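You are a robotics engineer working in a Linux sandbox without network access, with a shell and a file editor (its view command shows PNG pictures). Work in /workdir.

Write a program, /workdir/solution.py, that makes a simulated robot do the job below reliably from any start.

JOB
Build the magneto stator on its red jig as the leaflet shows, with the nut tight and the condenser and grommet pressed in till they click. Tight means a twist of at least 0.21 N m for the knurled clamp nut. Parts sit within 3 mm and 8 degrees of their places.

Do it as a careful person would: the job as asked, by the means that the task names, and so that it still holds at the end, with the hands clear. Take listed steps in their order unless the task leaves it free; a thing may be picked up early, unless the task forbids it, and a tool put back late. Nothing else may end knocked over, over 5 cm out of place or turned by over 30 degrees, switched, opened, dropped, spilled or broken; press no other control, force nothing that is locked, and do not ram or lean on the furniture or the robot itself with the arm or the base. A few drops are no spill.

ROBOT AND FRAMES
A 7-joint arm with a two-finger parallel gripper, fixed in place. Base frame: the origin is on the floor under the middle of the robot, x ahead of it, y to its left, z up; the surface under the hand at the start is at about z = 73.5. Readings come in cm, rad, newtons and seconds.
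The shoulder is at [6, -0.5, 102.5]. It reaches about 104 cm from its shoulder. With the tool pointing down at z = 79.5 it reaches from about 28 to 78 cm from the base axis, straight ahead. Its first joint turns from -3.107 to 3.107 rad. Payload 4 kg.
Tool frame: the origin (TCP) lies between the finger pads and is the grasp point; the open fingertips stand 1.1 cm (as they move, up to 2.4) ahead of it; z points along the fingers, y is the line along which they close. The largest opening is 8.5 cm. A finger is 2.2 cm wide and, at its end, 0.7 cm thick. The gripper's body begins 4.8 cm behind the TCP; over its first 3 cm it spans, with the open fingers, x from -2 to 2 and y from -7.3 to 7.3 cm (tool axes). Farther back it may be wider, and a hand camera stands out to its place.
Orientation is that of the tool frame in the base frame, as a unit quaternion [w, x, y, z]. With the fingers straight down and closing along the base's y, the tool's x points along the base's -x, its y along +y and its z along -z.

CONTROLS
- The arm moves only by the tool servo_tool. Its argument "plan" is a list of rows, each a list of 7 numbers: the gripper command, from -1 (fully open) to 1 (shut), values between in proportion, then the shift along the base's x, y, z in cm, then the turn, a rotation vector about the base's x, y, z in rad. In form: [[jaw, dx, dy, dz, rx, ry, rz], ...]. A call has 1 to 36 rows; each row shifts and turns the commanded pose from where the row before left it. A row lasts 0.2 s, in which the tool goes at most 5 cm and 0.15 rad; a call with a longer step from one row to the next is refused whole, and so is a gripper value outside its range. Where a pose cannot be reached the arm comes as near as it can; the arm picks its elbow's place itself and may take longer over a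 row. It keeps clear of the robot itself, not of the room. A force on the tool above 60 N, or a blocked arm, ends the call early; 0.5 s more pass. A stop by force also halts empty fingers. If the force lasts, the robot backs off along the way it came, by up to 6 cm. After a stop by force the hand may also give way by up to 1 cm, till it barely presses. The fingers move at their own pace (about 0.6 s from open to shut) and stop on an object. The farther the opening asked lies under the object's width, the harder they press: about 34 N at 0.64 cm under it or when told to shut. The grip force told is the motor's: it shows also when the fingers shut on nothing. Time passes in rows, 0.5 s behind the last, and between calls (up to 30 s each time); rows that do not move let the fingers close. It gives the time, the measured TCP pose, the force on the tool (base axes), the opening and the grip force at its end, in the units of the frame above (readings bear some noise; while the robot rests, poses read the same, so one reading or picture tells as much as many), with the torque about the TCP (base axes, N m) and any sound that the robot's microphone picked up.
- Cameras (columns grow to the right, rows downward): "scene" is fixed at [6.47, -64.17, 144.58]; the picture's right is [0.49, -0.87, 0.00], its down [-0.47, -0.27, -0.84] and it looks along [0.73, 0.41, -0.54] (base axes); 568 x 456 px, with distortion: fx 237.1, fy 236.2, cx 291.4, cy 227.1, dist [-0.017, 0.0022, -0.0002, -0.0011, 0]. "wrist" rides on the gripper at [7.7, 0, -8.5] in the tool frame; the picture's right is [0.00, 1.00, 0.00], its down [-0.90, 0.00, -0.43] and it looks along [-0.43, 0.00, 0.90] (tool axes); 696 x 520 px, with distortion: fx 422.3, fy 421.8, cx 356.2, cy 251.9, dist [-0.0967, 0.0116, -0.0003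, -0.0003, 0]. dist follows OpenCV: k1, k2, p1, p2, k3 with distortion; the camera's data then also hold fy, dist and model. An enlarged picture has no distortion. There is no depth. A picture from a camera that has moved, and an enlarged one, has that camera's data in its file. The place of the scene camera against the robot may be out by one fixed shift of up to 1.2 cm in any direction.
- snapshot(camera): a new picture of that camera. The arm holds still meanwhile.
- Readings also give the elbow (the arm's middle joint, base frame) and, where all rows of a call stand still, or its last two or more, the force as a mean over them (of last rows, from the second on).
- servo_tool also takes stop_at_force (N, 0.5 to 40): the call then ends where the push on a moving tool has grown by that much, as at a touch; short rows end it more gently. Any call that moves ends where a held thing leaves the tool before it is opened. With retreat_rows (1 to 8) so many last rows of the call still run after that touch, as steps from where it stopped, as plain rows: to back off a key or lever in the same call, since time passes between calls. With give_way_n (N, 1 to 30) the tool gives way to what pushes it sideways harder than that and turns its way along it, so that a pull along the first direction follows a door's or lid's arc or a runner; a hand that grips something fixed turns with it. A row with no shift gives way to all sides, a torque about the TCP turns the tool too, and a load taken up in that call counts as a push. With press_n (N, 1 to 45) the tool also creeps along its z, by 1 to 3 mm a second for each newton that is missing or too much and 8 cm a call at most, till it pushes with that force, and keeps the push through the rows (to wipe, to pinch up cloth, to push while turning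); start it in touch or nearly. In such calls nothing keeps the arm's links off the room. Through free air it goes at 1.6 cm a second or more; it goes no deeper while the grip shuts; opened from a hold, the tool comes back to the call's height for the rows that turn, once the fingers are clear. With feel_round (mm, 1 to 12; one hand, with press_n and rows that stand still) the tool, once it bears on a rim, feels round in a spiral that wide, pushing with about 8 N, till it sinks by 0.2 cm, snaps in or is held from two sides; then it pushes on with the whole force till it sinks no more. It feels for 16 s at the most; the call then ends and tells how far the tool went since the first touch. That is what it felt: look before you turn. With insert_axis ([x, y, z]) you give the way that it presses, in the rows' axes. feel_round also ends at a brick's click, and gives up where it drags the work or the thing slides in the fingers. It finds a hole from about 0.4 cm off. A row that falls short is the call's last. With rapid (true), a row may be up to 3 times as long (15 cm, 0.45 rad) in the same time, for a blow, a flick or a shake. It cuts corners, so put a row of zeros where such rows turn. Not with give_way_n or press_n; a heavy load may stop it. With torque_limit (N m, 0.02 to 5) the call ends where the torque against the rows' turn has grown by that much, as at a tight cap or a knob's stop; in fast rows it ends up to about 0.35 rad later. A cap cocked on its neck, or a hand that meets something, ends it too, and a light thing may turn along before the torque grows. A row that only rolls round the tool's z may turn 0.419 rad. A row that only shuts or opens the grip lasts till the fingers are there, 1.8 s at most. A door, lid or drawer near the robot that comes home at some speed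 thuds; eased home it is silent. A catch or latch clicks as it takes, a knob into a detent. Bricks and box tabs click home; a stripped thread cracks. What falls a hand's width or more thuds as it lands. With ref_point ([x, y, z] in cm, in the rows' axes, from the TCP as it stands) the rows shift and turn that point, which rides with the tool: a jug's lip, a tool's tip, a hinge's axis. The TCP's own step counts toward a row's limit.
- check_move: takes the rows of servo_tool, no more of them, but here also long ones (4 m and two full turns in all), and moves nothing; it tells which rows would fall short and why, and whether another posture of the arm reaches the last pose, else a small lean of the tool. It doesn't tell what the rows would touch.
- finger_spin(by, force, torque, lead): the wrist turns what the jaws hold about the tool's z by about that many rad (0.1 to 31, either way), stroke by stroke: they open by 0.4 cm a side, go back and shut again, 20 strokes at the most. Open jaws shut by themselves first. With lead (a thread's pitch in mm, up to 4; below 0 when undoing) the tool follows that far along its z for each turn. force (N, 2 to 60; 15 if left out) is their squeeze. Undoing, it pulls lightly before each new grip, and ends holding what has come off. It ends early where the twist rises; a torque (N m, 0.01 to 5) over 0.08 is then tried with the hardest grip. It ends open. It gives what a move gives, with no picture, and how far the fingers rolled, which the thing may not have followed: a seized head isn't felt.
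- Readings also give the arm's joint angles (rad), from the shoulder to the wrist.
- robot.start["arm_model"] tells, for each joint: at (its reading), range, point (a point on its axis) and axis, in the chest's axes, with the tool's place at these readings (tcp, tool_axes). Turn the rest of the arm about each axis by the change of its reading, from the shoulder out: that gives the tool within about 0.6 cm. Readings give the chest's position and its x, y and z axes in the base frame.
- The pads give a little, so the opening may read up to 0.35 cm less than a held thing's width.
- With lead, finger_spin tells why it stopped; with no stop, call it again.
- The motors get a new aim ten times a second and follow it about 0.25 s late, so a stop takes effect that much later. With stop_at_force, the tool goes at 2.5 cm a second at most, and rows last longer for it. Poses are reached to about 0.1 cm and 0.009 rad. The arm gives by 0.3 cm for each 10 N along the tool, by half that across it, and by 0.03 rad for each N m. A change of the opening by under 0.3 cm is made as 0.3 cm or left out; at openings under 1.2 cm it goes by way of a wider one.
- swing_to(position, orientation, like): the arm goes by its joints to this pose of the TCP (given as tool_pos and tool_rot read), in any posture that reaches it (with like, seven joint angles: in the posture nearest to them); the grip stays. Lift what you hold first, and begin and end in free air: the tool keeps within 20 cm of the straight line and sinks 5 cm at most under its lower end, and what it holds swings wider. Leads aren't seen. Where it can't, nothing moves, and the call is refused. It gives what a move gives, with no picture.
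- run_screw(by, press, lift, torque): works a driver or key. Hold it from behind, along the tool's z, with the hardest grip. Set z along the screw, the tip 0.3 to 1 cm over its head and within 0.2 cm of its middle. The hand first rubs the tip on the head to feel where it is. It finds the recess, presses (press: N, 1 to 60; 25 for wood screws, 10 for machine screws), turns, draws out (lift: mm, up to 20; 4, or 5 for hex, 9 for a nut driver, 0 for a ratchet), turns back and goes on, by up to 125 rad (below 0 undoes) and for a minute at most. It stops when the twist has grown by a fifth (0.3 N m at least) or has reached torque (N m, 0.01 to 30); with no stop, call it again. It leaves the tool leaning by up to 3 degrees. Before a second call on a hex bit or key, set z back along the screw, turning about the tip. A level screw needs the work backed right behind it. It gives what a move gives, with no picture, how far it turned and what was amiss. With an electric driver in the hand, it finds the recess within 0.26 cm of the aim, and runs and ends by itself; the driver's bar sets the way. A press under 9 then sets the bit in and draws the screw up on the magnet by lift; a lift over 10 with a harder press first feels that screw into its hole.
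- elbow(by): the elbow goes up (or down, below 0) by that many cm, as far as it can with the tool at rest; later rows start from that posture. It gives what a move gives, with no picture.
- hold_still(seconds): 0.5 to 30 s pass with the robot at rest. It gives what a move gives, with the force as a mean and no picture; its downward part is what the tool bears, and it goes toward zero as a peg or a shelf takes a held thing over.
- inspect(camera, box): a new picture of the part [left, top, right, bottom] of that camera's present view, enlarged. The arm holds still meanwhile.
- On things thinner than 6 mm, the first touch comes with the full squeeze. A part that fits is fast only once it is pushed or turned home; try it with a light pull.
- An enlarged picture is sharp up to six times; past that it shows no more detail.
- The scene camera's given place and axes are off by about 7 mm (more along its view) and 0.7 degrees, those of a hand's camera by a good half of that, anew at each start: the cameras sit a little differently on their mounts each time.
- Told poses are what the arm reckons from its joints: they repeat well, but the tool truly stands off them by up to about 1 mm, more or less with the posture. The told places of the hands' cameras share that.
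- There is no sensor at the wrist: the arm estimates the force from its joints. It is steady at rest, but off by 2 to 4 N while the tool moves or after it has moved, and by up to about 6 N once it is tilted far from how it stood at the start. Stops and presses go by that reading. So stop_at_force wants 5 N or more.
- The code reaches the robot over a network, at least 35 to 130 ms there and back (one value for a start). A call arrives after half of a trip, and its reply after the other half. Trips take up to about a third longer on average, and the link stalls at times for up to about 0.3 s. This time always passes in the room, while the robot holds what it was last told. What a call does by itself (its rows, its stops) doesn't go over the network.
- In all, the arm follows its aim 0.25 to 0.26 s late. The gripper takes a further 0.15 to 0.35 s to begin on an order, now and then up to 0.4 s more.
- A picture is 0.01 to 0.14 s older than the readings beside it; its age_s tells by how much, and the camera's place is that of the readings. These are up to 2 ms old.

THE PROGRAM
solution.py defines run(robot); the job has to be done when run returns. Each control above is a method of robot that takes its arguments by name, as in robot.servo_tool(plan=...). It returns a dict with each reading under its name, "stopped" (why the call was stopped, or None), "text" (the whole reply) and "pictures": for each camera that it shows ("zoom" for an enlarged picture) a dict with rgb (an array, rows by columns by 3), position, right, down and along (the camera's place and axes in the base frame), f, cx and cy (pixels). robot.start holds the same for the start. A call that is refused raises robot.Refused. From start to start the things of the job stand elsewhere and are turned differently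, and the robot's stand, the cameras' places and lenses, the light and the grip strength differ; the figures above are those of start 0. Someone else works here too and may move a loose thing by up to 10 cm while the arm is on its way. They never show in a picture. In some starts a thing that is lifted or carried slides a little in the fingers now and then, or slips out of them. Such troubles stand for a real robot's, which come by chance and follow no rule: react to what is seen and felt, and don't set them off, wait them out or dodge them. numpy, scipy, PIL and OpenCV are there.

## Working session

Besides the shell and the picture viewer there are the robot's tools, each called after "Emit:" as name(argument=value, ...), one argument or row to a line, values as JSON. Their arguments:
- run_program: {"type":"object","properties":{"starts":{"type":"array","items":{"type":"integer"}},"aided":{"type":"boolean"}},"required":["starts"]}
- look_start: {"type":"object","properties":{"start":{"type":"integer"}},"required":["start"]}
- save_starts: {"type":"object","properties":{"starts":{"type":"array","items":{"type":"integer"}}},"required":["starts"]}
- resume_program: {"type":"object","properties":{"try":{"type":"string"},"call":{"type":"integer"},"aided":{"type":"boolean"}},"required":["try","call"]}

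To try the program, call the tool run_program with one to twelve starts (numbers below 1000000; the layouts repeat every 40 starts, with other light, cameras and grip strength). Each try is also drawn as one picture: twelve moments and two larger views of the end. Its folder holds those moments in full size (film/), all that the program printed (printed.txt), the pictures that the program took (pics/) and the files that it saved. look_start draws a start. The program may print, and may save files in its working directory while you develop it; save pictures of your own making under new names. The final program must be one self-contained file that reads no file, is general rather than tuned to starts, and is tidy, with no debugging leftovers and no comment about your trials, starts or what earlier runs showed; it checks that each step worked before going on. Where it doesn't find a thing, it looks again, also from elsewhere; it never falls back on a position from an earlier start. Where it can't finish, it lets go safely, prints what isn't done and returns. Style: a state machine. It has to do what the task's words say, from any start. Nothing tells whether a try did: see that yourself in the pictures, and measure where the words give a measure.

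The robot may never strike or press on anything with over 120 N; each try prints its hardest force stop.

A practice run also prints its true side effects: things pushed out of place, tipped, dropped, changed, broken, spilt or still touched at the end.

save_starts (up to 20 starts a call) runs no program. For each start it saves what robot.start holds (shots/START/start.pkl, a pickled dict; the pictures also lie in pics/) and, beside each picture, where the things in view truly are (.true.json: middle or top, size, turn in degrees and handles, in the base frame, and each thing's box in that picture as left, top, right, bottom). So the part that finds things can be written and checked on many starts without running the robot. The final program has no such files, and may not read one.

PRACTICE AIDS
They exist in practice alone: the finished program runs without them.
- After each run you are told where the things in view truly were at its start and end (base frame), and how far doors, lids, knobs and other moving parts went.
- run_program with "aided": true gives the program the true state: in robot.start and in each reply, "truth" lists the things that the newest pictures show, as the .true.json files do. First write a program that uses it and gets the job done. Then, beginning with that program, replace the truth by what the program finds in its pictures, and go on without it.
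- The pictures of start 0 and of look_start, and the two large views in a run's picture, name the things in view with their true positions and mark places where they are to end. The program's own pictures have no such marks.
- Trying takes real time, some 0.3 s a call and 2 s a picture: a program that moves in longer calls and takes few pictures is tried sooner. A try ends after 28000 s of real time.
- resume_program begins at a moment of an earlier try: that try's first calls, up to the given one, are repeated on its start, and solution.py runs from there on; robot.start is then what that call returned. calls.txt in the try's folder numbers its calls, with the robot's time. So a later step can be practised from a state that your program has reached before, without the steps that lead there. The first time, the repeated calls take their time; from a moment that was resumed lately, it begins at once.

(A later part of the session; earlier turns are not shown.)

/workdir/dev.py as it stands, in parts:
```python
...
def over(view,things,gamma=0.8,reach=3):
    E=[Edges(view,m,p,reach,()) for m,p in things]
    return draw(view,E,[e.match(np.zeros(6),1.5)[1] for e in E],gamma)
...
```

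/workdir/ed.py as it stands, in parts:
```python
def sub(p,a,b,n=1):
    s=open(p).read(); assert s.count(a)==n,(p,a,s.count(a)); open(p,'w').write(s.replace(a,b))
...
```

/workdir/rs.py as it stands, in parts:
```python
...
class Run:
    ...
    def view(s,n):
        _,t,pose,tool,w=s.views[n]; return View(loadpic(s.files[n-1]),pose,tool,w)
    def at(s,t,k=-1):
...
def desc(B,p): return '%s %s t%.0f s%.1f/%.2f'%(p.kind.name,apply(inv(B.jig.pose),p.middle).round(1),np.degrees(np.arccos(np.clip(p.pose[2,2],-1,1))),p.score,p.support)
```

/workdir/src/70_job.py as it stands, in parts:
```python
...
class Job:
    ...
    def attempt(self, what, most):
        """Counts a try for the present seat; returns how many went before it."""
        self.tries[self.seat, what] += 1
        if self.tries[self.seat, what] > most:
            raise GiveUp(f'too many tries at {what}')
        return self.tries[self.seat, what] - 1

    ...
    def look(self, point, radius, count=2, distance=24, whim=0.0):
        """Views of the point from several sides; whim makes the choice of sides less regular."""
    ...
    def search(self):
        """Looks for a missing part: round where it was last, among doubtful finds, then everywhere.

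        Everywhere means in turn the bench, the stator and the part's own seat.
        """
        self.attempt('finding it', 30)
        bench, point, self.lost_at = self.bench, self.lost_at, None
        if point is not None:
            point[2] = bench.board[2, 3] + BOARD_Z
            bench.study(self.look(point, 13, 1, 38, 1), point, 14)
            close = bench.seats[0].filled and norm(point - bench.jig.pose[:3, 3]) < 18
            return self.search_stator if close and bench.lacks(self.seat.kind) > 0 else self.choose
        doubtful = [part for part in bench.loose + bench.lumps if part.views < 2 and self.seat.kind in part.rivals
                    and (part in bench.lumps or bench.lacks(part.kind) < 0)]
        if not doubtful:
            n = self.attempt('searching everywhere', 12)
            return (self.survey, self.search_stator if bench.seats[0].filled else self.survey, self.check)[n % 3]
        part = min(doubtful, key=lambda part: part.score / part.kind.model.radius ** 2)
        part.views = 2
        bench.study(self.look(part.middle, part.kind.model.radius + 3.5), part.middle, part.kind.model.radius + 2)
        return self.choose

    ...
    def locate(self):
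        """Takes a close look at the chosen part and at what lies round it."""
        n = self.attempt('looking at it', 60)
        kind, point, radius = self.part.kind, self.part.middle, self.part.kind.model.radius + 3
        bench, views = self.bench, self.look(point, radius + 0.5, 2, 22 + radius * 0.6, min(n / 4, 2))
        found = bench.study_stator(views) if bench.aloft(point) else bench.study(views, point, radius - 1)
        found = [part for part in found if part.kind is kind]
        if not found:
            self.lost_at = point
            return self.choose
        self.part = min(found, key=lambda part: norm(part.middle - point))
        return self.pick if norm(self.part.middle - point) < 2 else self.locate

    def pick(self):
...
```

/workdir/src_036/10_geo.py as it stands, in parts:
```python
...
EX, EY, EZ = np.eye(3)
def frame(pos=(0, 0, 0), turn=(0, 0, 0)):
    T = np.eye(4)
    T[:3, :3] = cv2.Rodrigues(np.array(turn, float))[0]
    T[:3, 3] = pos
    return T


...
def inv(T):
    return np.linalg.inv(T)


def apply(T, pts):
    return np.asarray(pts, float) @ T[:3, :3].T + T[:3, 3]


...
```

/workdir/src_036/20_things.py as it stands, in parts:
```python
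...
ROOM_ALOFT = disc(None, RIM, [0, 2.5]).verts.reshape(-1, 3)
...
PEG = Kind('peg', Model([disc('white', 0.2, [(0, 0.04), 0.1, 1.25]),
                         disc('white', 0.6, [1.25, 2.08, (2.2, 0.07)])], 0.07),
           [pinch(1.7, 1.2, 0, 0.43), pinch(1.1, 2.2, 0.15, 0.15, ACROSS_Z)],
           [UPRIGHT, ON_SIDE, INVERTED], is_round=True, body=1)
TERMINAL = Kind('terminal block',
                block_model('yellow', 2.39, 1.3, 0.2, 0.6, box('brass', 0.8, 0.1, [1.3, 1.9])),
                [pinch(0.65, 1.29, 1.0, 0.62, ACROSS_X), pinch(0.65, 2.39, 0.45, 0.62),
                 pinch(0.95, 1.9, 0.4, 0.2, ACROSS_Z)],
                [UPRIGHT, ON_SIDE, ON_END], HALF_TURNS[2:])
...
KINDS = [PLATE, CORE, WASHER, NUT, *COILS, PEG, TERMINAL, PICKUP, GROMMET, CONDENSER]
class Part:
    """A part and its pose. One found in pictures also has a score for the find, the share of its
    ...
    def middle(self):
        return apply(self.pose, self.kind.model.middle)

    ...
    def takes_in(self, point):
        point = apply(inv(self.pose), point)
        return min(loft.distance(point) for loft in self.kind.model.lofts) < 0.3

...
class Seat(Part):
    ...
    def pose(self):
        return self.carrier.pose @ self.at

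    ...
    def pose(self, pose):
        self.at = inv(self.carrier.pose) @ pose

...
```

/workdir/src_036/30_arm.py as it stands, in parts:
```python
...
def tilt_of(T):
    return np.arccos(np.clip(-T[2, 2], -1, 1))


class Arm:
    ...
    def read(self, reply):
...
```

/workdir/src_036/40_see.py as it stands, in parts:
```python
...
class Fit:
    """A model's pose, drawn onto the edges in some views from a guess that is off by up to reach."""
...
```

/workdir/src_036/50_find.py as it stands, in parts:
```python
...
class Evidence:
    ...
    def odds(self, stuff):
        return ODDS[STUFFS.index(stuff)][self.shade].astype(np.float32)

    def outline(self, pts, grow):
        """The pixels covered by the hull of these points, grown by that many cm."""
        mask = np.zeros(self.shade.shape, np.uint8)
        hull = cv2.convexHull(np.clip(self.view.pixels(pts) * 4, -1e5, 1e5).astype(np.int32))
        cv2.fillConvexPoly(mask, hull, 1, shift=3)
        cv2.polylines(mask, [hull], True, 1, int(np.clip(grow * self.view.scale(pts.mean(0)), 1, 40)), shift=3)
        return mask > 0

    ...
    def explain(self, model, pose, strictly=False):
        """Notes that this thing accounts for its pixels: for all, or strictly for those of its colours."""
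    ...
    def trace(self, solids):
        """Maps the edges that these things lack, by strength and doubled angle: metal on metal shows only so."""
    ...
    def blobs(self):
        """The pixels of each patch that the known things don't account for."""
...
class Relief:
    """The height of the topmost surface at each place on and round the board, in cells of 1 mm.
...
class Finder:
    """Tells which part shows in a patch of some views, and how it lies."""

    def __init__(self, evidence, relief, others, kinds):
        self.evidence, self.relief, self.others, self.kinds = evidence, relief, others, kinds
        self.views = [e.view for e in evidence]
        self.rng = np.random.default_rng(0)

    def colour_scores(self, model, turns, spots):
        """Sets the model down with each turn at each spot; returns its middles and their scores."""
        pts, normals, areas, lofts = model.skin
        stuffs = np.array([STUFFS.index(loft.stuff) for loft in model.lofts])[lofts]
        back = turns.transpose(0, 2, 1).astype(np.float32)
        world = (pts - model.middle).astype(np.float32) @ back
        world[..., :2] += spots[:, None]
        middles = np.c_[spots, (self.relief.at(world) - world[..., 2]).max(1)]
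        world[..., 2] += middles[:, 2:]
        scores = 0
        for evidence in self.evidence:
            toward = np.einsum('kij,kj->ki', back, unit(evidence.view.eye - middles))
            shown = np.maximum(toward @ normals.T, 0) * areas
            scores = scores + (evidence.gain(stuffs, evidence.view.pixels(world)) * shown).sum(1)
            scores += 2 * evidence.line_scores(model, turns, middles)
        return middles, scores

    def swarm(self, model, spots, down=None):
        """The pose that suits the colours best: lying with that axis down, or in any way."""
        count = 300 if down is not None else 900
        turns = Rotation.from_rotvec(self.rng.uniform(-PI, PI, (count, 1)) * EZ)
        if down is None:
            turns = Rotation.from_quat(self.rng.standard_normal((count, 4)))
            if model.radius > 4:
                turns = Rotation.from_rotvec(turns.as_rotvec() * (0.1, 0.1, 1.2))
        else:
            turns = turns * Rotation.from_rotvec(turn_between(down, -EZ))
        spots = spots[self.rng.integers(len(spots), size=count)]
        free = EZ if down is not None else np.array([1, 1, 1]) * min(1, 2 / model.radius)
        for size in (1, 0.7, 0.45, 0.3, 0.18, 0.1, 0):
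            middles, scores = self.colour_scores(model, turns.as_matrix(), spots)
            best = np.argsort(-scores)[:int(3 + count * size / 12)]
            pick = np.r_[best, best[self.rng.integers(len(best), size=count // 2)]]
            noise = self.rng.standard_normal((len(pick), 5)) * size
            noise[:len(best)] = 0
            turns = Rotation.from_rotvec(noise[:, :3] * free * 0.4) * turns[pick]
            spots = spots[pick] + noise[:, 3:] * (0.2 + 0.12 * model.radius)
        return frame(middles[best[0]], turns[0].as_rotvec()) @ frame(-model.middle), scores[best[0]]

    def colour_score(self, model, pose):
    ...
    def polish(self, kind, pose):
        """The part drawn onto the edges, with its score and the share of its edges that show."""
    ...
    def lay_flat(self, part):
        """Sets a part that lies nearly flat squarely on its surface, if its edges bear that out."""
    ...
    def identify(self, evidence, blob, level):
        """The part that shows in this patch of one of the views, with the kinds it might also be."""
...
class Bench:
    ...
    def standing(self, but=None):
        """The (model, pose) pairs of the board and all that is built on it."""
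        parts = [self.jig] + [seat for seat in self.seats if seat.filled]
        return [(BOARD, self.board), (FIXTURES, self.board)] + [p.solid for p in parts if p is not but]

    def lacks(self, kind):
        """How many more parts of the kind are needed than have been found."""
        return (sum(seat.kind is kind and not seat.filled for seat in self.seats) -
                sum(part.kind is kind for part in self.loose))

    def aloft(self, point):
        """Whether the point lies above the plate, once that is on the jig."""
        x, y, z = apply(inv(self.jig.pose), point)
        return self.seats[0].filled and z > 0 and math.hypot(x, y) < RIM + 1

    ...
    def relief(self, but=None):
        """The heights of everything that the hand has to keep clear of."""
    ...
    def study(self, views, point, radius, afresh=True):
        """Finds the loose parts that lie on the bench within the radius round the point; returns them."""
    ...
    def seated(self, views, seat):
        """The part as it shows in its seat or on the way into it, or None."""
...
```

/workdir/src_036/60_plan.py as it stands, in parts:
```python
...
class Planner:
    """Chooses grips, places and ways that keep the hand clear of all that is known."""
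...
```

```bash
cd /workdir; sed -n 290,500p src/50_find.py
```

```text
        return part

    def other_ways(self, part):
        """The poses in which the part could lie on its spot, those whose edges show best."""
        model, options = part.kind.model, []
        slides = np.c_[np.mgrid[-0.3:0.31:0.1, -0.3:0.31:0.1, -0.1:0.11:0.1].reshape(3, -1).T, np.zeros((147, 3))]
        for down in [axis for axis, _ in part.kind.rests] + [LEANING] * part.kind.is_round:
            for spin in SPINS[:1 if part.kind.is_round and abs(down[2]) == 1 else None]:
                pose = frame(part.middle) @ spin @ frame(turn=turn_between(down, -EZ)) @ frame(-model.middle)
                pose = moved(pose, -EZ * self.relief.room(apply(pose, model.skin[0])))
                steps = slides @ carried(frame(turn=turn_of(pose))).T
                sights = [(Edges(v, model, pose, 0.45 * v.scale(part.middle), ()), v) for v in self.views]
                votes = sum(e.votes(steps, 0.06 * v.scale(part.middle) + 0.5) / (e.weight.sum() + 1) for e, v in sights)
                options.append((votes.max(), stepped(pose, steps[votes.argmax()])))
        return [pose for _, pose in sorted(options, key=lambda option: -option[0])[:4]]

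    def lay_flat(self, part):
        """Sets a part that lies nearly flat squarely on its surface, if its edges bear that out."""
        model = part.kind.model
        down = part.pose[:3, :3] @ part.kind.rest_near(-part.pose[2, :3])[0]
        if norm(turn_between(down, -EZ)) < 0.14 / max(1, model.radius / 2):
            pose = turned(part.pose, turn_between(down, -EZ), part.middle)
            low = apply(pose, model.corners)
            low = low[low[:, 2] < low[:, 2].min() + 0.02]
            drop = min(low[:, 2] - self.relief.at(low), key=abs)
            pose = moved(pose, -EZ * drop * (abs(drop) < 0.5))
            held = trust(pose, frame(part.middle), (0.15, 0.15, 0.005), (0.001, 0.001, 0.05))
            fit = Fit(self.views, model, pose, 0.25, self.others, held)
            if fit.support > part.support - 0.25:
                part.pose = fit.pose

    def suspects(self, evidence, blob, area):
        """The kinds whose colours and size would suit a good part of the patch."""
        odds = ODDS[:, evidence.shade[(blob[:, 1] // 2).astype(int), (blob[:, 0] // 2).astype(int)]]
        likely = (odds > 1.5) & (odds > odds.max(0) - 2.5)
        likely[STUFFS.index('chrome')] |= likely[STUFFS.index('red')]
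        shares = [likely[STUFFS.index(kind.body.stuff)].mean() for kind in self.kinds]
        return [kind for kind, share in zip(self.kinds, shares)
                if share > 0.06 and share * area > (0.3 if kind.is_wide else 0.08) * kind.model.radius ** 2]

    def identify(self, evidence, blob, level):
        """The part that shows in this patch of one of the views, with the kinds it might also be."""
        view = evidence.view
        uv = blob[self.rng.integers(len(blob), size=200)]
        uv += (blob.mean(0) - uv) * self.rng.random((200, 1))
        under = self.relief.at(view.ground(uv, level))
        spots = view.ground(uv, under[:, None] + self.rng.uniform(0.3, 1.4, (200, 1)))
        area = len(blob) * (2 / view.scale(spots.mean(0))) ** 2
        free = [None] * (1 if self.relief.level_round(spots.mean(0), 2.5) else 2)
        guesses = [(kind, *self.swarm(kind.model, spots[:, :2], down))
                   for kind in self.suspects(evidence, blob, area)
                   for down in [axis for axis, _ in kind.rests] + free]
        guesses.sort(key=lambda guess: -guess[2])
        parts = [self.polish(kind, pose) for kind, pose, score in guesses[:8] if score > 0.5 * guesses[0][2]]
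        if not parts:
            return None
        best = max(parts, key=lambda part: part.score)
        if best.kind in (NUT, PEG, TERMINAL, PICKUP, GROMMET, CONDENSER):
            for turn in HALF_TURNS[:1 if best.kind.is_round else 2]:
                parts.append(self.polish(best.kind, best.pose @ turned(np.eye(4), turn, best.kind.body.middle)))
        best = max(parts, key=lambda part: part.score)
        if not best.kind.is_wide and best.support < 0.8 and best.score > best.kind.model.radius ** 2:
            parts += [self.polish(best.kind, pose) for pose in self.other_ways(best)]
            parts += [self.polish(part.kind, part.pose) for part in sorted(parts, key=lambda part: -part.score)[:3]]
        best = max(parts, key=lambda part: part.score)
        best.rivals, best.views = {guess[0] for guess in guesses}, len(self.views)
        return best


class Bench:
    """What is known of the bench: the fixed things, the seats and the loose parts.

    The board's frame is the jig's as it was first found; the jig itself may slide on the board.
    """

    def __init__(self, jig, views):
        self.board, self.jig = jig, Part(Kind('jig', JIG, [], []), jig)
        self.seats, self.loose, self.lumps = leaflet_steps(self.jig), [], []
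        self.leaflet = jig @ shift(19, -1, TABLE_Z)
        rack = Part(Kind('rack', FIXTURES, [], []), jig)
        self.rack = [Seat(PEG, rack, at, 1.25, 0.7, tilt=MOST_TILT) for at in RACK_HOLES]
        pts = apply(jig, [(x, y, BOARD_Z) for x in range(-10, 14) for y in range(-10, 11)
                          if max(abs(x), abs(y)) > 7])
        self.colour = np.median(np.vstack([
            sample(v.rgb, v.pixels(pts)[None])[0][v.clear(pts, [self.jig.solid, *v.fingers()], 0.3)]
            for v in views]), 0)

    def find_leaflet(self, views):
        held = trust(self.leaflet, self.leaflet, (1, 1.5, 0.01), (0.001, 0.001, 0.03))
        fits = [Fit(views, LEAFLET, self.leaflet @ shift(0, y), 2.0, held=held) for y in (-5, -2.5, 0, 2.5, 5)]
        self.leaflet = max(fits, key=lambda fit: fit.support).pose

    def stopovers(self, kind):
        """The free holes of the rack, in which a peg can be stood up to be gripped anew."""
        return [hole for hole in self.rack if hole.kind is kind
                and all(norm(part.middle - hole.middle) > 1.5 for part in self.loose)]

    def standing(self, but=None):
        """The (model, pose) pairs of the board and all that is built on it."""
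        parts = [self.jig] + [seat for seat in self.seats if seat.filled]
        return [(BOARD, self.board), (FIXTURES, self.board)] + [p.solid for p in parts if p is not but]

    def lacks(self, kind):
        """How many more parts of the kind are needed than have been found."""
        return (sum(seat.kind is kind and not seat.filled for seat in self.seats) -
                sum(part.kind is kind for part in self.loose))

    def aloft(self, point):
        """Whether the point lies above the plate, once that is on the jig."""
        x, y, z = apply(inv(self.jig.pose), point)
        return self.seats[0].filled and z > 0 and math.hypot(x, y) < RIM + 1

    def way_out(self, part):
        """The level shift that would bring the part out from under the plate."""
        centre = self.jig.pose[:3, 3]
        out = unit((part.middle - centre) * (1, 1, 0))
        under = RIM + 0.2 - ((apply(part.pose, part.kind.model.corners) - centre) @ out).min()
        return out * max(under, 0) * (self.seats[0].filled and part.middle[2] < centre[2])

    def relief(self, but=None):
        """The heights of everything that the hand has to keep clear of."""
        standing = self.standing()
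        rest = [part.solid for part in self.loose + self.lumps if part is not but]
        rest += [(CLUTTER, self.board), (LEAFLET_STAND, self.leaflet)]
        cellar = Relief(self.board, standing[:3] + rest) if but and self.way_out(but).any() else None
        relief = Relief(self.board, standing + rest, cellar)
        if but and but.kind.is_wide:
            for loft in but.kind.model.lofts:
                if loft is not but.kind.body:
                    relief.add(loft, but.pose)
        return relief

    def evidence(self, view):
        """The view's colours, without what the leaflet, the clutter and the fingers hide."""
        evidence = Evidence(view, self.colour)
        for solid in [(LEAFLET, self.leaflet), (CLUTTER, self.board), *view.fingers()]:
            evidence.cover(*solid)
        return evidence

    def study(self, views, point, radius, afresh=True):
        """Finds the loose parts that lie on the bench within the radius round the point; returns them."""
        def near(places):
            x, y, _ = np.moveaxis(apply(inv(self.leaflet), places), -1, 0)
            return (norm((places - point)[..., :2]) < radius) & ((x < 1) | (abs(y) > 23))

        def elsewhere(parts):
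            return [part for part in parts if not near(part.middle) or self.aloft(part.middle)]

        def accept(part):
            if not (part and part.support > 0.5 and part.score > 2 * part.kind.model.radius ** 2):
                return False
            finder.lay_flat(part)
            self.loose = [other for other in self.loose if not part.takes_in(other.middle)] + [part]
            found.append(part)
            finder.others = finder.others + [part.solid]
            for each in evidence:
                each.explain(*part.solid)
            return True

        earlier = self.loose
        self.loose, self.lumps = elsewhere(earlier) if afresh else earlier, elsewhere(self.lumps)
        evidence, standing = [self.evidence(view) for view in views], self.standing()
        loose, level, found = [part.solid for part in self.loose], self.board[2, 3] + BOARD_Z + 0.5, []
        for e in evidence:
            for solid in [self.jig.solid, *loose]:
                e.explain(*solid)
            e.explain(*standing[1], strictly=True)
            for solid in standing[3:]:
                e.cover(*solid)
        finder = Finder(evidence, Relief(self.board, standing[:3]), standing[1:] + loose, KINDS)
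        for e in evidence:
            for _ in range(20):
                blobs = [(blob, e.view.ground(blob, level)) for blob in e.blobs()]
                blobs = [blob for blob, at in blobs if near(at).mean() > 0.25
                         and len(blob) * (2 / e.view.scale(at.mean(0))) ** 2 > 0.45]
                if not blobs:
                    break
                blob = max(blobs, key=len)
                part = finder.identify(e, blob, level)
                if not accept(part):
                    e.dismiss(blob)
                    if part and part.score > 3:
                        self.lumps.append(part)
        for part in earlier:
            if not any(other is part or other.takes_in(part.middle) for other in self.loose):
                accept(finder.polish(part.kind, part.pose))
        return found

    def study_stator(self, views):
        """Finds a missing part that lies loose on top of the stator; returns it in a list."""
        self.loose = [part for part in self.loose if not self.aloft(part.middle)]
        evidence, standing, jig = [self.evidence(view) for view in views], self.standing(), self.jig.pose
        for e in evidence:
            for solid in standing[1:]:
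                e.explain(*solid, strictly=True)
            e.open &= e.outline(apply(jig, ROOM_ALOFT), 0)
            for part in self.loose:
                e.explain(*part.solid)
            e.trace(standing[2:])
        finder = Finder(evidence, Relief(self.board, standing), standing[1:], [k for k in KINDS if self.lacks(k) > 0])
        parts = [finder.identify(e, blob, jig[2, 3] + 1.5)
                 for e in evidence for blob in sorted(e.blobs(), key=len)[-5:]]
        parts = [part for part in parts if part and self.aloft(part.middle)
                 and part.support > 0.6 and part.score > 2.5 * part.kind.model.radius ** 2]
        found = sorted(parts, key=lambda part: part.score)[-1:]
        for part in found:
            finder.lay_flat(part)
        self.loose += found
        return found

    def seated(self, views, seat):
```

```bash
cd /workdir; cp -r src src_037; cat ed.py; python3 - <<'E'
from ed import *
F='src/50_find.py'
s=open(F).read()
a=s.index("    def study_stator(self, views):"); b=s.index("    def seated(self, views, seat):")
s=s[:a]+'''    def on_top(self, views, room, heap=()):
        """Missing parts that may rest on the stator, or on a heap of loose parts; the likeliest comes last."""
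        evidence, solids = [self.evidence(view) for view in views], self.standing() + [part.solid for part in heap]
        for e in evidence:
            for solid in solids[1:]:
                e.explain(*solid, strictly=True)
            e.open &= e.outline(room, 0)
            for part in self.loose:
                if part not in heap:
                    e.explain(*part.solid)
            if not heap:
                e.trace(solids[2:])
        finder = Finder(evidence, Relief(self.board, solids), solids[1:], [k for k in KINDS if self.lacks(k) > 0])
        parts = [finder.identify(e, blob, room[:, 2].min() + 1.5)
                 for e in evidence for blob in sorted(e.blobs(), key=len)[-5:]]
        parts = [part for part in parts if part and part.support > 0.6
                 and part.score > (3.5 if heap else 2.5) * part.kind.model.radius ** 2]
        for part in parts:
            finder.lay_flat(part)
        return sorted(parts, key=lambda part: part.score)

    def study_stator(self, views):
        """Finds a missing part that lies loose on top of the stator; returns it in a list."""
        self.loose = [part for part in self.loose if not self.aloft(part.middle)]
        parts = self.on_top(views, apply(self.jig.pose, ROOM_ALOFT))
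        found = [part for part in parts if self.aloft(part.middle)][-1:]
        self.loose += found
        return found

    def study_closely(self, views, point, radius, kind):
        """Like study; if a part of that kind is missing then, it is sought on top of those found."""
        heap = self.study(views, point, radius)
        if not heap or self.lacks(kind) < 1 or any(part.kind is kind for part in heap):
            return heap
        room = np.vstack([apply(frame(part.middle - EZ), ROOM_ALOFT * (0.45, 0.45, 1.2)) for part in heap])
        found = [part for part in self.on_top(views, room, heap) if part.kind is kind and not self.aloft(part.middle)
                 and not any(other.takes_in(part.middle) for other in heap)][-1:]
        self.loose += found
        return heap + found

'''+s[b:]
open(F,'w').write(s)
sub(J,"""        doubtful = [part for part in bench.loose + bench.lumps if part.views < 2 and self.seat.kind in part.rivals
                    and (part in bench.lumps or bench.lacks(part.kind) < 0)]
""","""        doubtful = [part for part in bench.loose + bench.lumps if part.views < 2 and self.seat.kind in part.rivals
                    and (part in bench.lumps or bench.lacks(part.kind) < 0 or self.tries[self.seat, everywhere] > 1)]
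""")
E
grep -n "def search(self)" -A28 src/70_job.py; cat dev.py | head -30
```

```text
def sub(p,a,b,n=1):
    s=open(p).read(); assert s.count(a)==n,(p,a,s.count(a)); open(p,'w').write(s.replace(a,b))
G,T,A,S,F,P,J=['/workdir/src/'+x for x in ('10_geo.py','20_things.py','30_arm.py','40_see.py','50_find.py','60_plan.py','70_job.py')]
D='/workdir/probes/debug.py'
226:    def search(self):
227-        """Looks for a missing part: round where it was last, among doubtful finds, then everywhere.
228-
229-        Everywhere means in turn the bench, the stator and the part's own seat.
230-        """
231-        self.attempt('finding it', 30)
232-        bench, point, self.lost_at = self.bench, self.lost_at, None
233-        if point is not None:
234-            point[2] = bench.board[2, 3] + BOARD_Z
235-            bench.study(self.look(point, 13, 1, 38, 1), point, 14)
236-            close = bench.seats[0].filled and norm(point - bench.jig.pose[:3, 3]) < 18
237-            return self.search_stator if close and bench.lacks(self.seat.kind) > 0 else self.choose
238-        doubtful = [part for part in bench.loose + bench.lumps if part.views < 2 and self.seat.kind in part.rivals
239-                    and (part in bench.lumps or bench.lacks(part.kind) < 0 or self.tries[self.seat, everywhere] > 1)]
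240-        if not doubtful:
241-            n = self.attempt('searching everywhere', 12)
242-            return (self.survey, self.search_stator if bench.seats[0].filled else self.survey, self.check)[n % 3]
243-        part = min(doubtful, key=lambda part: part.score / part.kind.model.radius ** 2)
244-        part.views = 2
245-        bench.study(self.look(part.middle, part.kind.model.radius + 3.5), part.middle, part.kind.model.radius + 2)
246-        return self.choose
247-
248-    def search_stator(self):
249-        """Looks on top of the stator, then goes round it, looking under its rim."""
250-        n, bench = self.attempt('searching the stator', 8), self.bench
251-        bench.study_stator(self.look(bench.jig.pose[:3, 3] + 2 * EZ, 8, 3, 27, 2 * min(n, 2)))
252-        for pole in POLES:
253-            if bench.lacks(self.seat.kind) > 0:
254-                point = apply(bench.jig.pose @ pole @ rot_z(n * PI / 6), (RIM, 0, BOARD_Z))
import glob,json,os,sys,pickle
_g=globals()
for _f in sorted(glob.glob('/workdir/src/*.py')):
    exec(compile(open(_f).read(),_f,'exec'),_g)
from mont import mont
def loadpic(f):
    d=json.load(open(f[:-4]+'.json')); d['rgb']=cv2.imread(f)[...,::-1].copy(); return d
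np.set_printoptions(suppress=True,precision=3,linewidth=160)
def draw(view,edges=(),scores=(),gamma=0.8):
    im=(255*(view.rgb[...,::-1]/255.)**gamma).astype(np.uint8).copy()
    for e,sc in zip(edges,scores):
        for (u,w),s in zip(e.uv,sc): cv2.circle(im,(int(u*8),int(w*8)),8,(0,255,0) if s>.15 else (0,0,255),-1,cv2.LINE_AA,3)
    return im
def over(view,things,gamma=0.8,reach=3):
    E=[Edges(view,m,p,reach,()) for m,p in things]
    return draw(view,E,[e.match(np.zeros(6),1.5)[1] for e in E],gamma)
def truth(s):
    th={}
    for c in ('scene','wrist'):
        for t in json.load(open(f'/workdir/shots/{s%40}/pics/000_{c}.true.json'))['things']: th[(t['name'],tuple(t['centre']))]=t
    return list(th.values())
def load(d,mount=None):
    D=pickle.load(open(d+'/data.pkl','rb')); m=D['mount'] if mount is None else mount
    for k in ('first','cal','fing','sur','close'):
        L=[]
        for e in D[k]:
            v=View(dict(rgb=cv2.imdecode(e['png'],1),f=e['f'],cx=e['cx'],cy=e['cy']),e['tool']@m,e['tool'],e['width']); v.e=e; L.append(v)
        D[k]=L
    return D
def pfit(make,P,items,free,reaches=(0.4,0.25,0.15,0.1,0.06,0.04,0.03),psig=0.3):
```

```bash
cd /workdir; python3 - <<'E'
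from ed import *
sub(J,"""        doubtful = [part for part in bench.loose + bench.lumps if part.views < 2 and self.seat.kind in part.rivals
                    and (part in bench.lumps or bench.lacks(part.kind) < 0 or self.tries[self.seat, everywhere] > 1)]
""","""        doubtful = [part for part in bench.loose + bench.lumps if part.views < 2 and self.seat.kind in part.rivals]
""")
sub(J,"self.attempt('finding it', 30)","self.attempt('finding it', 60)")
sub(J,"""        part.views = 2
        bench.study(self.look(part.middle, part.kind.model.radius + 3.5), part.middle, part.kind.model.radius + 2)
""","""        part.views, radius = 2, part.kind.model.radius + 2
        bench.study_closely(self.look(part.middle, radius + 1.5), part.middle, radius, self.seat.kind)
""")
sub(J,"""        found = bench.study_stator(views) if bench.aloft(point) else bench.study(views, point, radius - 1)
""","""        found = bench.study_stator(views) if bench.aloft(point) else bench.study_closely(views, point, radius - 1, kind)
""")
E
cat > heap1.py <<'E'
from rs import *
R=Run('037_start128')
for t,ps in ((1047.9,(145,146)),(1096.9,(160,161)),(1204.8,(189,190)),(1447.8,(238,239)),(1618.8,(281,282)),(1641.8,(284,285)),(1655.5,(287,288)),(1669.8,(290,291)),(1684.5,(293,294))):
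    B,arm,S=R.at(t); V=[R.view(p) for p in ps]
    pt=apply(B.jig.pose,(11.7,-14.1,-2.6)); t0=time.time()
    f=B.study_closely(V,pt,3.3,PEG)
    print(t,[desc(B,p) for p in f],'%.1fs'%(time.time()-t0))
    pg=[p for p in f if p.kind is PEG]
    if pg:
        seat=next(s for s in B.seats if not s.filled)
        r=Planner(arm,B,pg[0]).pick(pg[0],seat)
        print('    ',r and (r[0].width,np.degrees(tilt_of(pg[0].pose@r[0].at)).round(),np.degrees(tilt_of(r[0].at)).round(),r[1]))
        if t<1100: cv2.imwrite('v/h%d.png'%ps[0],np.hstack([over(v,[p.solid for p in f]) for v in V]))
cv2.imwrite('v/a.png',np.vstack([cv2.imread('v/h145.png'),cv2.imread('v/h160.png')]))
E
python3 heap1.py
```

```text
1047.9 ['terminal block [ 11.1 -13.2  -2.2] t0 s17.8/0.78'] 7.9s
1096.9 ['terminal block [ 11.1 -13.2  -2.3] t0 s13.4/0.74'] 7.0s
1204.8 ['terminal block [ 11.1 -13.2  -2.2] t0 s13.1/0.74'] 7.2s
1447.8 ['terminal block [ 11.2 -13.2  -2.2] t0 s13.4/0.72'] 6.2s
1618.8 ['terminal block [ 11.1 -13.2  -2.2] t0 s17.2/0.77'] 7.3s
1641.8 ['terminal block [ 11.2 -13.2  -2.3] t0 s16.0/0.71'] 5.7s
1655.5 ['terminal block [ 11.1 -13.2  -2.2] t0 s15.8/0.75'] 5.4s
1669.8 ['terminal block [ 11.2 -13.2  -2.3] t0 s13.9/0.75'] 3.9s
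1684.5 ['terminal block [ 11.1 -13.2  -2.3] t0 s17.3/0.77'] 5.2s[ WARN:0@57.138] global loadsave.cpp:275 findDecoder imread_('v/h145.png'): can't open/read file: check file path/integrity
[ WARN:0@57.138] global loadsave.cpp:275 findDecoder imread_('v/h160.png'): can't open/read file: check file path/integrity
Traceback (most recent call last):
  File "/workdir/heap1.py", line 14, in <module>
    cv2.imwrite('v/a.png',np.vstack([cv2.imread('v/h145.png'),cv2.imread('v/h160.png')]))
    ~~~~~~~~~~~^^^^^^^^^^^^^^^^^^^^^^^^^^^^^^^^^^^^^^^^^^^^^^^^^^^^^^^^^^^^^^^^^^^^^^^^^^
cv2.error: OpenCV(4.12.0) :-1: error: (-5:Bad argument) in function 'imwrite'
> Overload resolution failed:
>  - img data type = object is not supported
>  - Expected Ptr<cv::UMat> for argument 'img'
```

```bash
cd /workdir; cat > heap2.py <<'E'
from rs import *
R=Run('037_start128')
id0=Finder.identify; sw0=Finder.swarm
def idf(s,e,blob,level):
    p=id0(s,e,blob,level)
    if len(s.kinds)<len(KINDS):
        print('   blob',len(blob),p and desc(B,p))
        if p and len(blob)>800: OUT.append(np.hstack([over(v,[p.solid]) for v in V]+[cv2.resize(np.uint8(np.clip(128+30*(e.odds('white')-e.known),0,255))[...,None].repeat(3,2),(696,520))]))
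    return p
Finder.identify=idf
OUT=[]
for t,ps in ((1047.9,(145,146)),(1096.9,(160,161))):
    B,arm,S=R.at(t); V=[R.view(p) for p in ps]
    pt=apply(B.jig.pose,(11.7,-14.1,-2.6)); t0=time.time()
    f=B.study_closely(V,pt,3.3,PEG)
    print(t,[desc(B,p) for p in f],'%.1fs'%(time.time()-t0))
cv2.imwrite('v/a.png',cv2.resize(np.vstack(OUT),None,fx=.75,fy=.75))
E
python3 heap2.py
```

```text
   blob 1282 peg [ 11.4 -13.6  -1. ] t51 s4.8/0.46Traceback (most recent call last):
  File "/workdir/heap2.py", line 15, in <module>
    f=B.study_closely(V,pt,3.3,PEG)
  File "/workdir/src/50_find.py", line 513, in study_closely
    found = [part for part in self.on_top(views, room, heap) if part.kind is kind and not self.aloft(part.middle)
                              ~~~~~~~~~~~^^^^^^^^^^^^^^^^^^^
  File "/workdir/src/50_find.py", line 491, in on_top
    parts = [finder.identify(e, blob, room[:, 2].min() + 1.5)
             ~~~~~~~~~~~~~~~^^^^^^^^^^^^^^^^^^^^^^^^^^^^^^^^^
  File "/workdir/heap2.py", line 8, in idf
    if p and len(blob)>800: OUT.append(np.hstack([over(v,[p.solid]) for v in V]+[cv2.resize(np.uint8(np.clip(128+30*(e.odds('white')-e.known),0,255))[...,None].repeat(3,2),(696,520))]))
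                                       ~~~~~~~~~^^^^^^^^^^^^^^^^^^^^^^^^^^^^^^^^^^^^^^^^^^^^^^^^^^^^^^^^^^^^^^^^^^^^^^^^^^^^^^^^^^^^^^^^^^^^^^^^^^^^^^^^^^^^^^^^^^^^^^^^^^^^^^^^^^^^^^^^
    return _nx.concatenate(arrs, 1, dtype=dtype, casting=casting)
           ~~~~~~~~~~~~~~~^^^^^^^^^^^^^^^^^^^^^^^^^^^^^^^^^^^^^^^
ValueError: all the input array dimensions except for the concatenation axis must match exactly, but along dimension 0, the array at index 0 has size 517 and the array at index 2 has size 520
```

View /workdir/v/a.png

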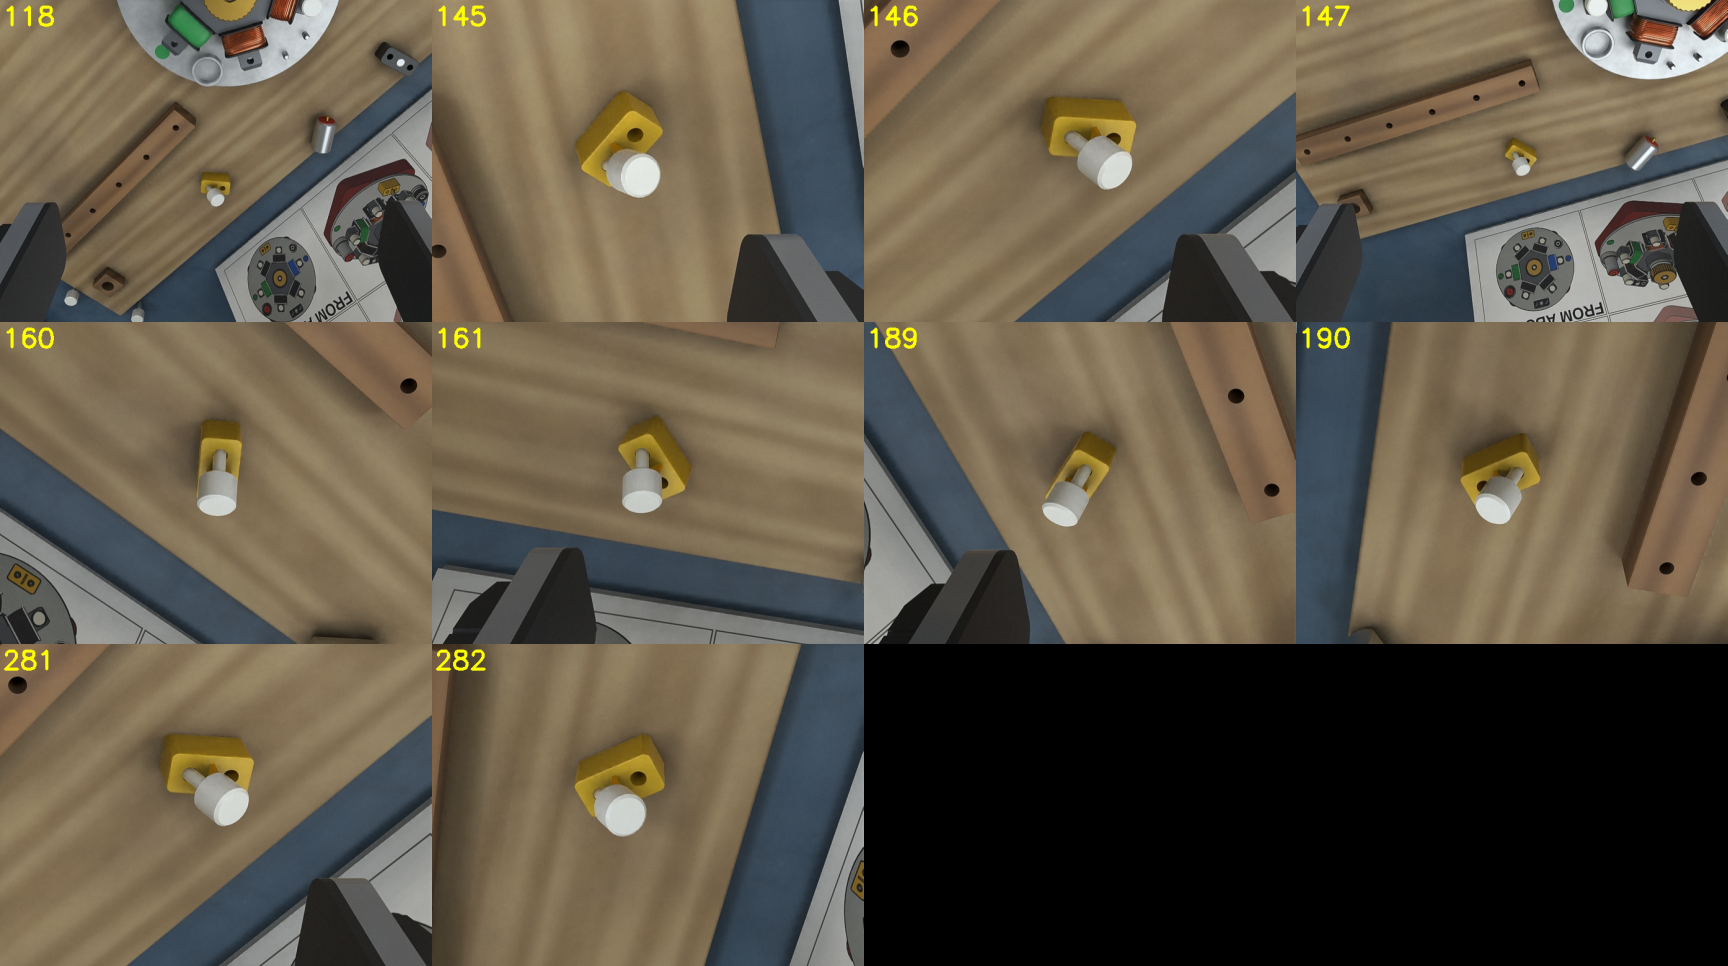

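```bash
cd /workdir; cat > heap2.py <<'E'
from rs import *
R=Run('037_start128')
B,arm,S=R.at(1047.9); Jg=B.jig.pose
V=[R.view(p) for p in (145,146,160,161,189,190,281,282)]
term=[p for p in B.loose if p.kind is TERMINAL][0]
best=None
for s in (-1,1):
  for lean in (.3,.5,.7):
    hole=apply(term.pose,(0,0.6*s,1.2)); T=frame(hole,term.pose[:3,0]*lean*s)
    f=Fit(V,PEG.model,T,0.6,[term.solid])
    if best is None or f.support>best.support: best=f
P=Part(PEG,best.pose); P.support=best.support
print(desc(B,P),apply(inv(term.pose),P.pose[:3,3]))
pickle.dump(P.pose,open('/tmp/pegpose.pkl','wb'))
id0=Finder.identify; sw0=Finder.swarm
def sw(s,m,spots,down=None):
    r=sw0(s,m,spots,down)
    if len(s.kinds)<len(KINDS): print('      swarm',down,'%.1f'%r[1],desc(B,Part(PEG,r[0])))
    return r
def idf(s,e,blob,level):
    p=id0(s,e,blob,level)
    if len(s.kinds)<len(KINDS):
        print('   blob',len(blob),p and desc(B,p),'| true',desc(B,s.polish(PEG,P.pose)),s.colour_scores(PEG.model,P.pose[None,:3,:3],P.middle[None,:2]),P.middle)
    return p
Finder.identify=idf; Finder.swarm=sw
for t,ps in ((1047.9,(145,146)),(1096.9,(160,161))):
    B,arm,S=R.at(t); V=[R.view(p) for p in ps]
    pt=apply(B.jig.pose,(11.7,-14.1,-2.6)); t0=time.time()
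    f=B.study_closely(V,pt,3.3,PEG)
    print(t,[desc(B,p) for p in f],'%.1fs'%(time.time()-t0))
E
python3 heap2.py
```

```text
peg [ 10.9 -13.4  -1.2] t27 sinf/0.90 [-0.034 -0.751  1.053]
      swarm [-0. -0. -1.] 8.1 peg [ 11.3 -12.9  -0.8] t0 sinf/1.00
      swarm [1. 0. 0.] 11.2 peg [ 11.5 -13.8  -0.7] t90 sinf/1.00
      swarm [0. 0. 1.] 10.1 peg [ 11.2 -13.3  -0.2] t180 sinf/1.00
      swarm None 13.5 peg [ 11.4 -13.5  -1. ] t39 sinf/1.00
      swarm None 12.9 peg [ 11.4 -13.6  -1. ] t37 sinf/1.00
   blob 1282 peg [ 11.4 -13.6  -1. ] t51 s4.8/0.46 | true peg [ 10.9 -13.3  -1.1] t27 s9.4/0.92 (array([[73.987, -6.225, 76.786]]), array([11.49])) [73.987 -6.225 76.481]
   blob 188 None | true peg [ 10.9 -13.3  -1.1] t27 s9.4/0.92 (array([[73.987, -6.225, 76.786]]), array([11.49])) [73.987 -6.225 76.481]
      swarm [-0. -0. -1.] 7.9 peg [ 11.2 -12.9  -0.8] t0 sinf/1.00
      swarm [1. 0. 0.] 11.0 peg [ 11.7 -13.5  -0.7] t90 sinf/1.00
      swarm [0. 0. 1.] 10.1 peg [ 11.2 -13.3  -0.2] t180 sinf/1.00
      swarm None 13.9 peg [ 10.8 -13.3  -0.9] t37 sinf/1.00
      swarm None 13.6 peg [ 10.9 -13.3  -0.9] t26 sinf/1.00
   blob 1591 peg [ 10.9 -13.3  -1.1] t27 s9.4/0.92 | true peg [ 10.9 -13.3  -1.1] t27 s9.4/0.92 (array([[73.987, -6.225, 76.786]]), array([11.49])) [73.987 -6.225 76.481]
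1047.9 ['terminal block [ 11.1 -13.2  -2.2] t0 s17.8/0.78'] 7.9s
   blob 30 None | true peg [ 11.  -13.4  -1.2] t28 s9.0/0.89 (array([[73.987, -6.225, 76.778]]), array([10.852])) [73.987 -6.225 76.481]
      swarm [-0. -0. -1.] 12.0 peg [ 10.8 -13.4  -0.8] t0 sinf/1.00
      swarm [1. 0. 0.] 12.2 peg [ 11.8 -13.1  -0.7] t90 sinf/1.00
      swarm [0. 0. 1.] 11.0 peg [ 11.2 -13.2  -0.2] t180 sinf/1.00
      swarm None 14.0 peg [ 11.6 -13.1  -1. ] t52 sinf/1.00
      swarm None 14.0 peg [ 11.6 -13.   -1. ] t53 sinf/1.00
   blob 1122 peg [ 10.6 -13.3  -0.7] t96 s6.0/0.56 | true peg [ 11.  -13.4  -1.2] t28 s9.0/0.89 (array([[73.987, -6.225, 76.778]]), array([10.852])) [73.987 -6.225 76.481]
   blob 152 None | true peg [ 11.  -13.4  -1.2] t28 s9.0/0.89 (array([[73.987, -6.225, 76.778]]), array([10.852])) [73.987 -6.225 76.481]
      swarm [-0. -0. -1.] 12.0 peg [ 10.8 -13.4  -0.8] t0 sinf/1.00
      swarm [1. 0. 0.] 12.0 peg [ 11.8 -13.1  -0.7] t90 sinf/1.00
      swarm [0. 0. 1.] 11.1 peg [ 11.3 -13.2  -0.2] t180 sinf/1.00
      swarm None 14.0 peg [ 11.6 -13.1  -1. ] t53 sinf/1.00
      swarm None 14.1 peg [ 11.6 -13.   -0.9] t54 sinf/1.00
   blob 1386 peg [ 10.7 -13.3  -0.8] t95 s6.2/0.59 | true peg [ 11.  -13.4  -1.2] t28 s9.0/0.89 (array([[73.987, -6.225, 76.778]]), array([10.852])) [73.987 -6.225 76.481]
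1096.9 ['terminal block [ 11.1 -13.2  -2.3] t0 s13.4/0.74'] 7.5s
```

```bash
cd /workdir; python3 - <<'E'
from ed import *
sub(F,'''    """Tells which part shows in a patch of some views, and how it lies."""

    def __init__(self, evidence, relief, others, kinds):
        self.evidence, self.relief, self.others, self.kinds = evidence, relief, others, kinds
        self.views = [e.view for e in evidence]
''','''    """Tells which part shows in a patch of some views, and how it lies.

    A part may reach as deep as give into the relief, which leaves out holes and gaps.
    """

    def __init__(self, evidence, relief, others, kinds, give=0.0):
        self.evidence, self.relief, self.others, self.kinds = evidence, relief, others, kinds
        self.views, self.give = [e.view for e in evidence], give
''')
sub(F,'''at each spot; returns its middles and their scores."""''','''at each spot (x, y, depth); returns its middles and their scores."""''')
sub(F,'''        world[..., :2] += spots[:, None]
        middles = np.c_[spots, (self.relief.at(world) - world[..., 2]).max(1)]
''','''        world[..., :2] += spots[:, None, :2]
        middles = np.c_[spots[:, :2], (self.relief.at(world) - world[..., 2]).max(1) - spots[:, 2]]
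''')
sub(F,'''        spots = spots[self.rng.integers(len(spots), size=count)]
''','''        spots = np.c_[spots[self.rng.integers(len(spots), size=count)], self.rng.uniform(0, self.give, count)]
''')
sub(F,"standard_normal((len(pick), 5))","standard_normal((len(pick), 6))")
sub(F,'''            spots = spots[pick] + noise[:, 3:] * (0.2 + 0.12 * model.radius)
''','''            spots = spots[pick] + noise[:, 3:] * (0.2 + 0.12 * model.radius)
            spots[:, 2] = spots[:, 2].clip(0, self.give)
''')
sub(F,'''        finder = Finder(evidence, Relief(self.board, solids), solids[1:], [k for k in KINDS if self.lacks(k) > 0])
''','''        kinds = [kind for kind in KINDS if self.lacks(kind) > 0]
        finder = Finder(evidence, Relief(self.board, solids), solids[1:], kinds, 0.9 if heap else 0)
''')
sub(F,'''        found = [part for part in self.on_top(views, room, heap) if part.kind is kind and not self.aloft(part.middle)
                 and not any(other.takes_in(part.middle) for other in heap)][-1:]
''','''        parts = self.on_top(views, room, heap)
        found = [part for part in parts if part.kind is kind and not self.aloft(part.middle)][-1:]
''')
E
python3 heap1.py
```

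```text
1047.9 ['terminal block [ 11.1 -13.2  -2.2] t0 s17.6/0.77', 'peg [ 10.9 -13.3  -1.1] t27 s9.4/0.92'] 7.3s
     (1.2, np.float64(3.0), np.float64(30.0), 0.55)
1096.9 ['terminal block [ 11.1 -13.2  -2.3] t0 s13.4/0.74', 'peg [ 11.  -13.4  -1.2] t28 s9.0/0.89'] 6.4s
     (1.2, np.float64(2.0), np.float64(30.0), 0.55)
1204.8 ['terminal block [ 11.1 -13.2  -2.2] t0 s13.1/0.74', 'peg [ 11.  -13.5  -1.1] t28 s9.3/0.93'] 5.3s
     (1.2, np.float64(2.0), np.float64(30.0), 0.55)
1447.8 ['terminal block [ 11.2 -13.2  -2.2] t0 s13.4/0.72', 'peg [ 11.  -13.4  -1.2] t28 s9.1/0.91'] 4.9s
     (1.2, np.float64(2.0), np.float64(30.0), 0.55)
1618.8 ['terminal block [ 11.1 -13.2  -2.2] t0 s17.2/0.77', 'peg [ 11.  -13.3  -1.1] t27 s9.2/0.90'] 5.8s
     (1.2, np.float64(3.0), np.float64(30.0), 0.55)
1641.8 ['terminal block [ 11.2 -13.2  -2.3] t0 s16.3/0.73', 'peg [ 11.  -13.3  -1.1] t26 s8.5/0.83'] 4.8s
     (1.2, np.float64(4.0), np.float64(30.0), 0.55)
1655.5 ['terminal block [ 11.1 -13.2  -2.2] t0 s15.9/0.75', 'peg [ 10.9 -13.3  -1.1] t28 s9.3/0.89'] 5.2s
     (1.2, np.float64(2.0), np.float64(30.0), 0.55)
1669.8 ['terminal block [ 11.2 -13.2  -2.3] t0 s13.9/0.74', 'peg [ 11.  -13.4  -1.1] t27 s8.7/0.90'] 4.4s
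     (1.2, np.float64(3.0), np.float64(30.0), 0.55)
1684.5 ['terminal block [ 11.1 -13.2  -2.3] t0 s17.4/0.77', 'peg [ 11.  -13.4  -1.2] t28 s9.2/0.92'] 5.4s
     (1.2, np.float64(2.0), np.float64(30.0), 0.55)
```

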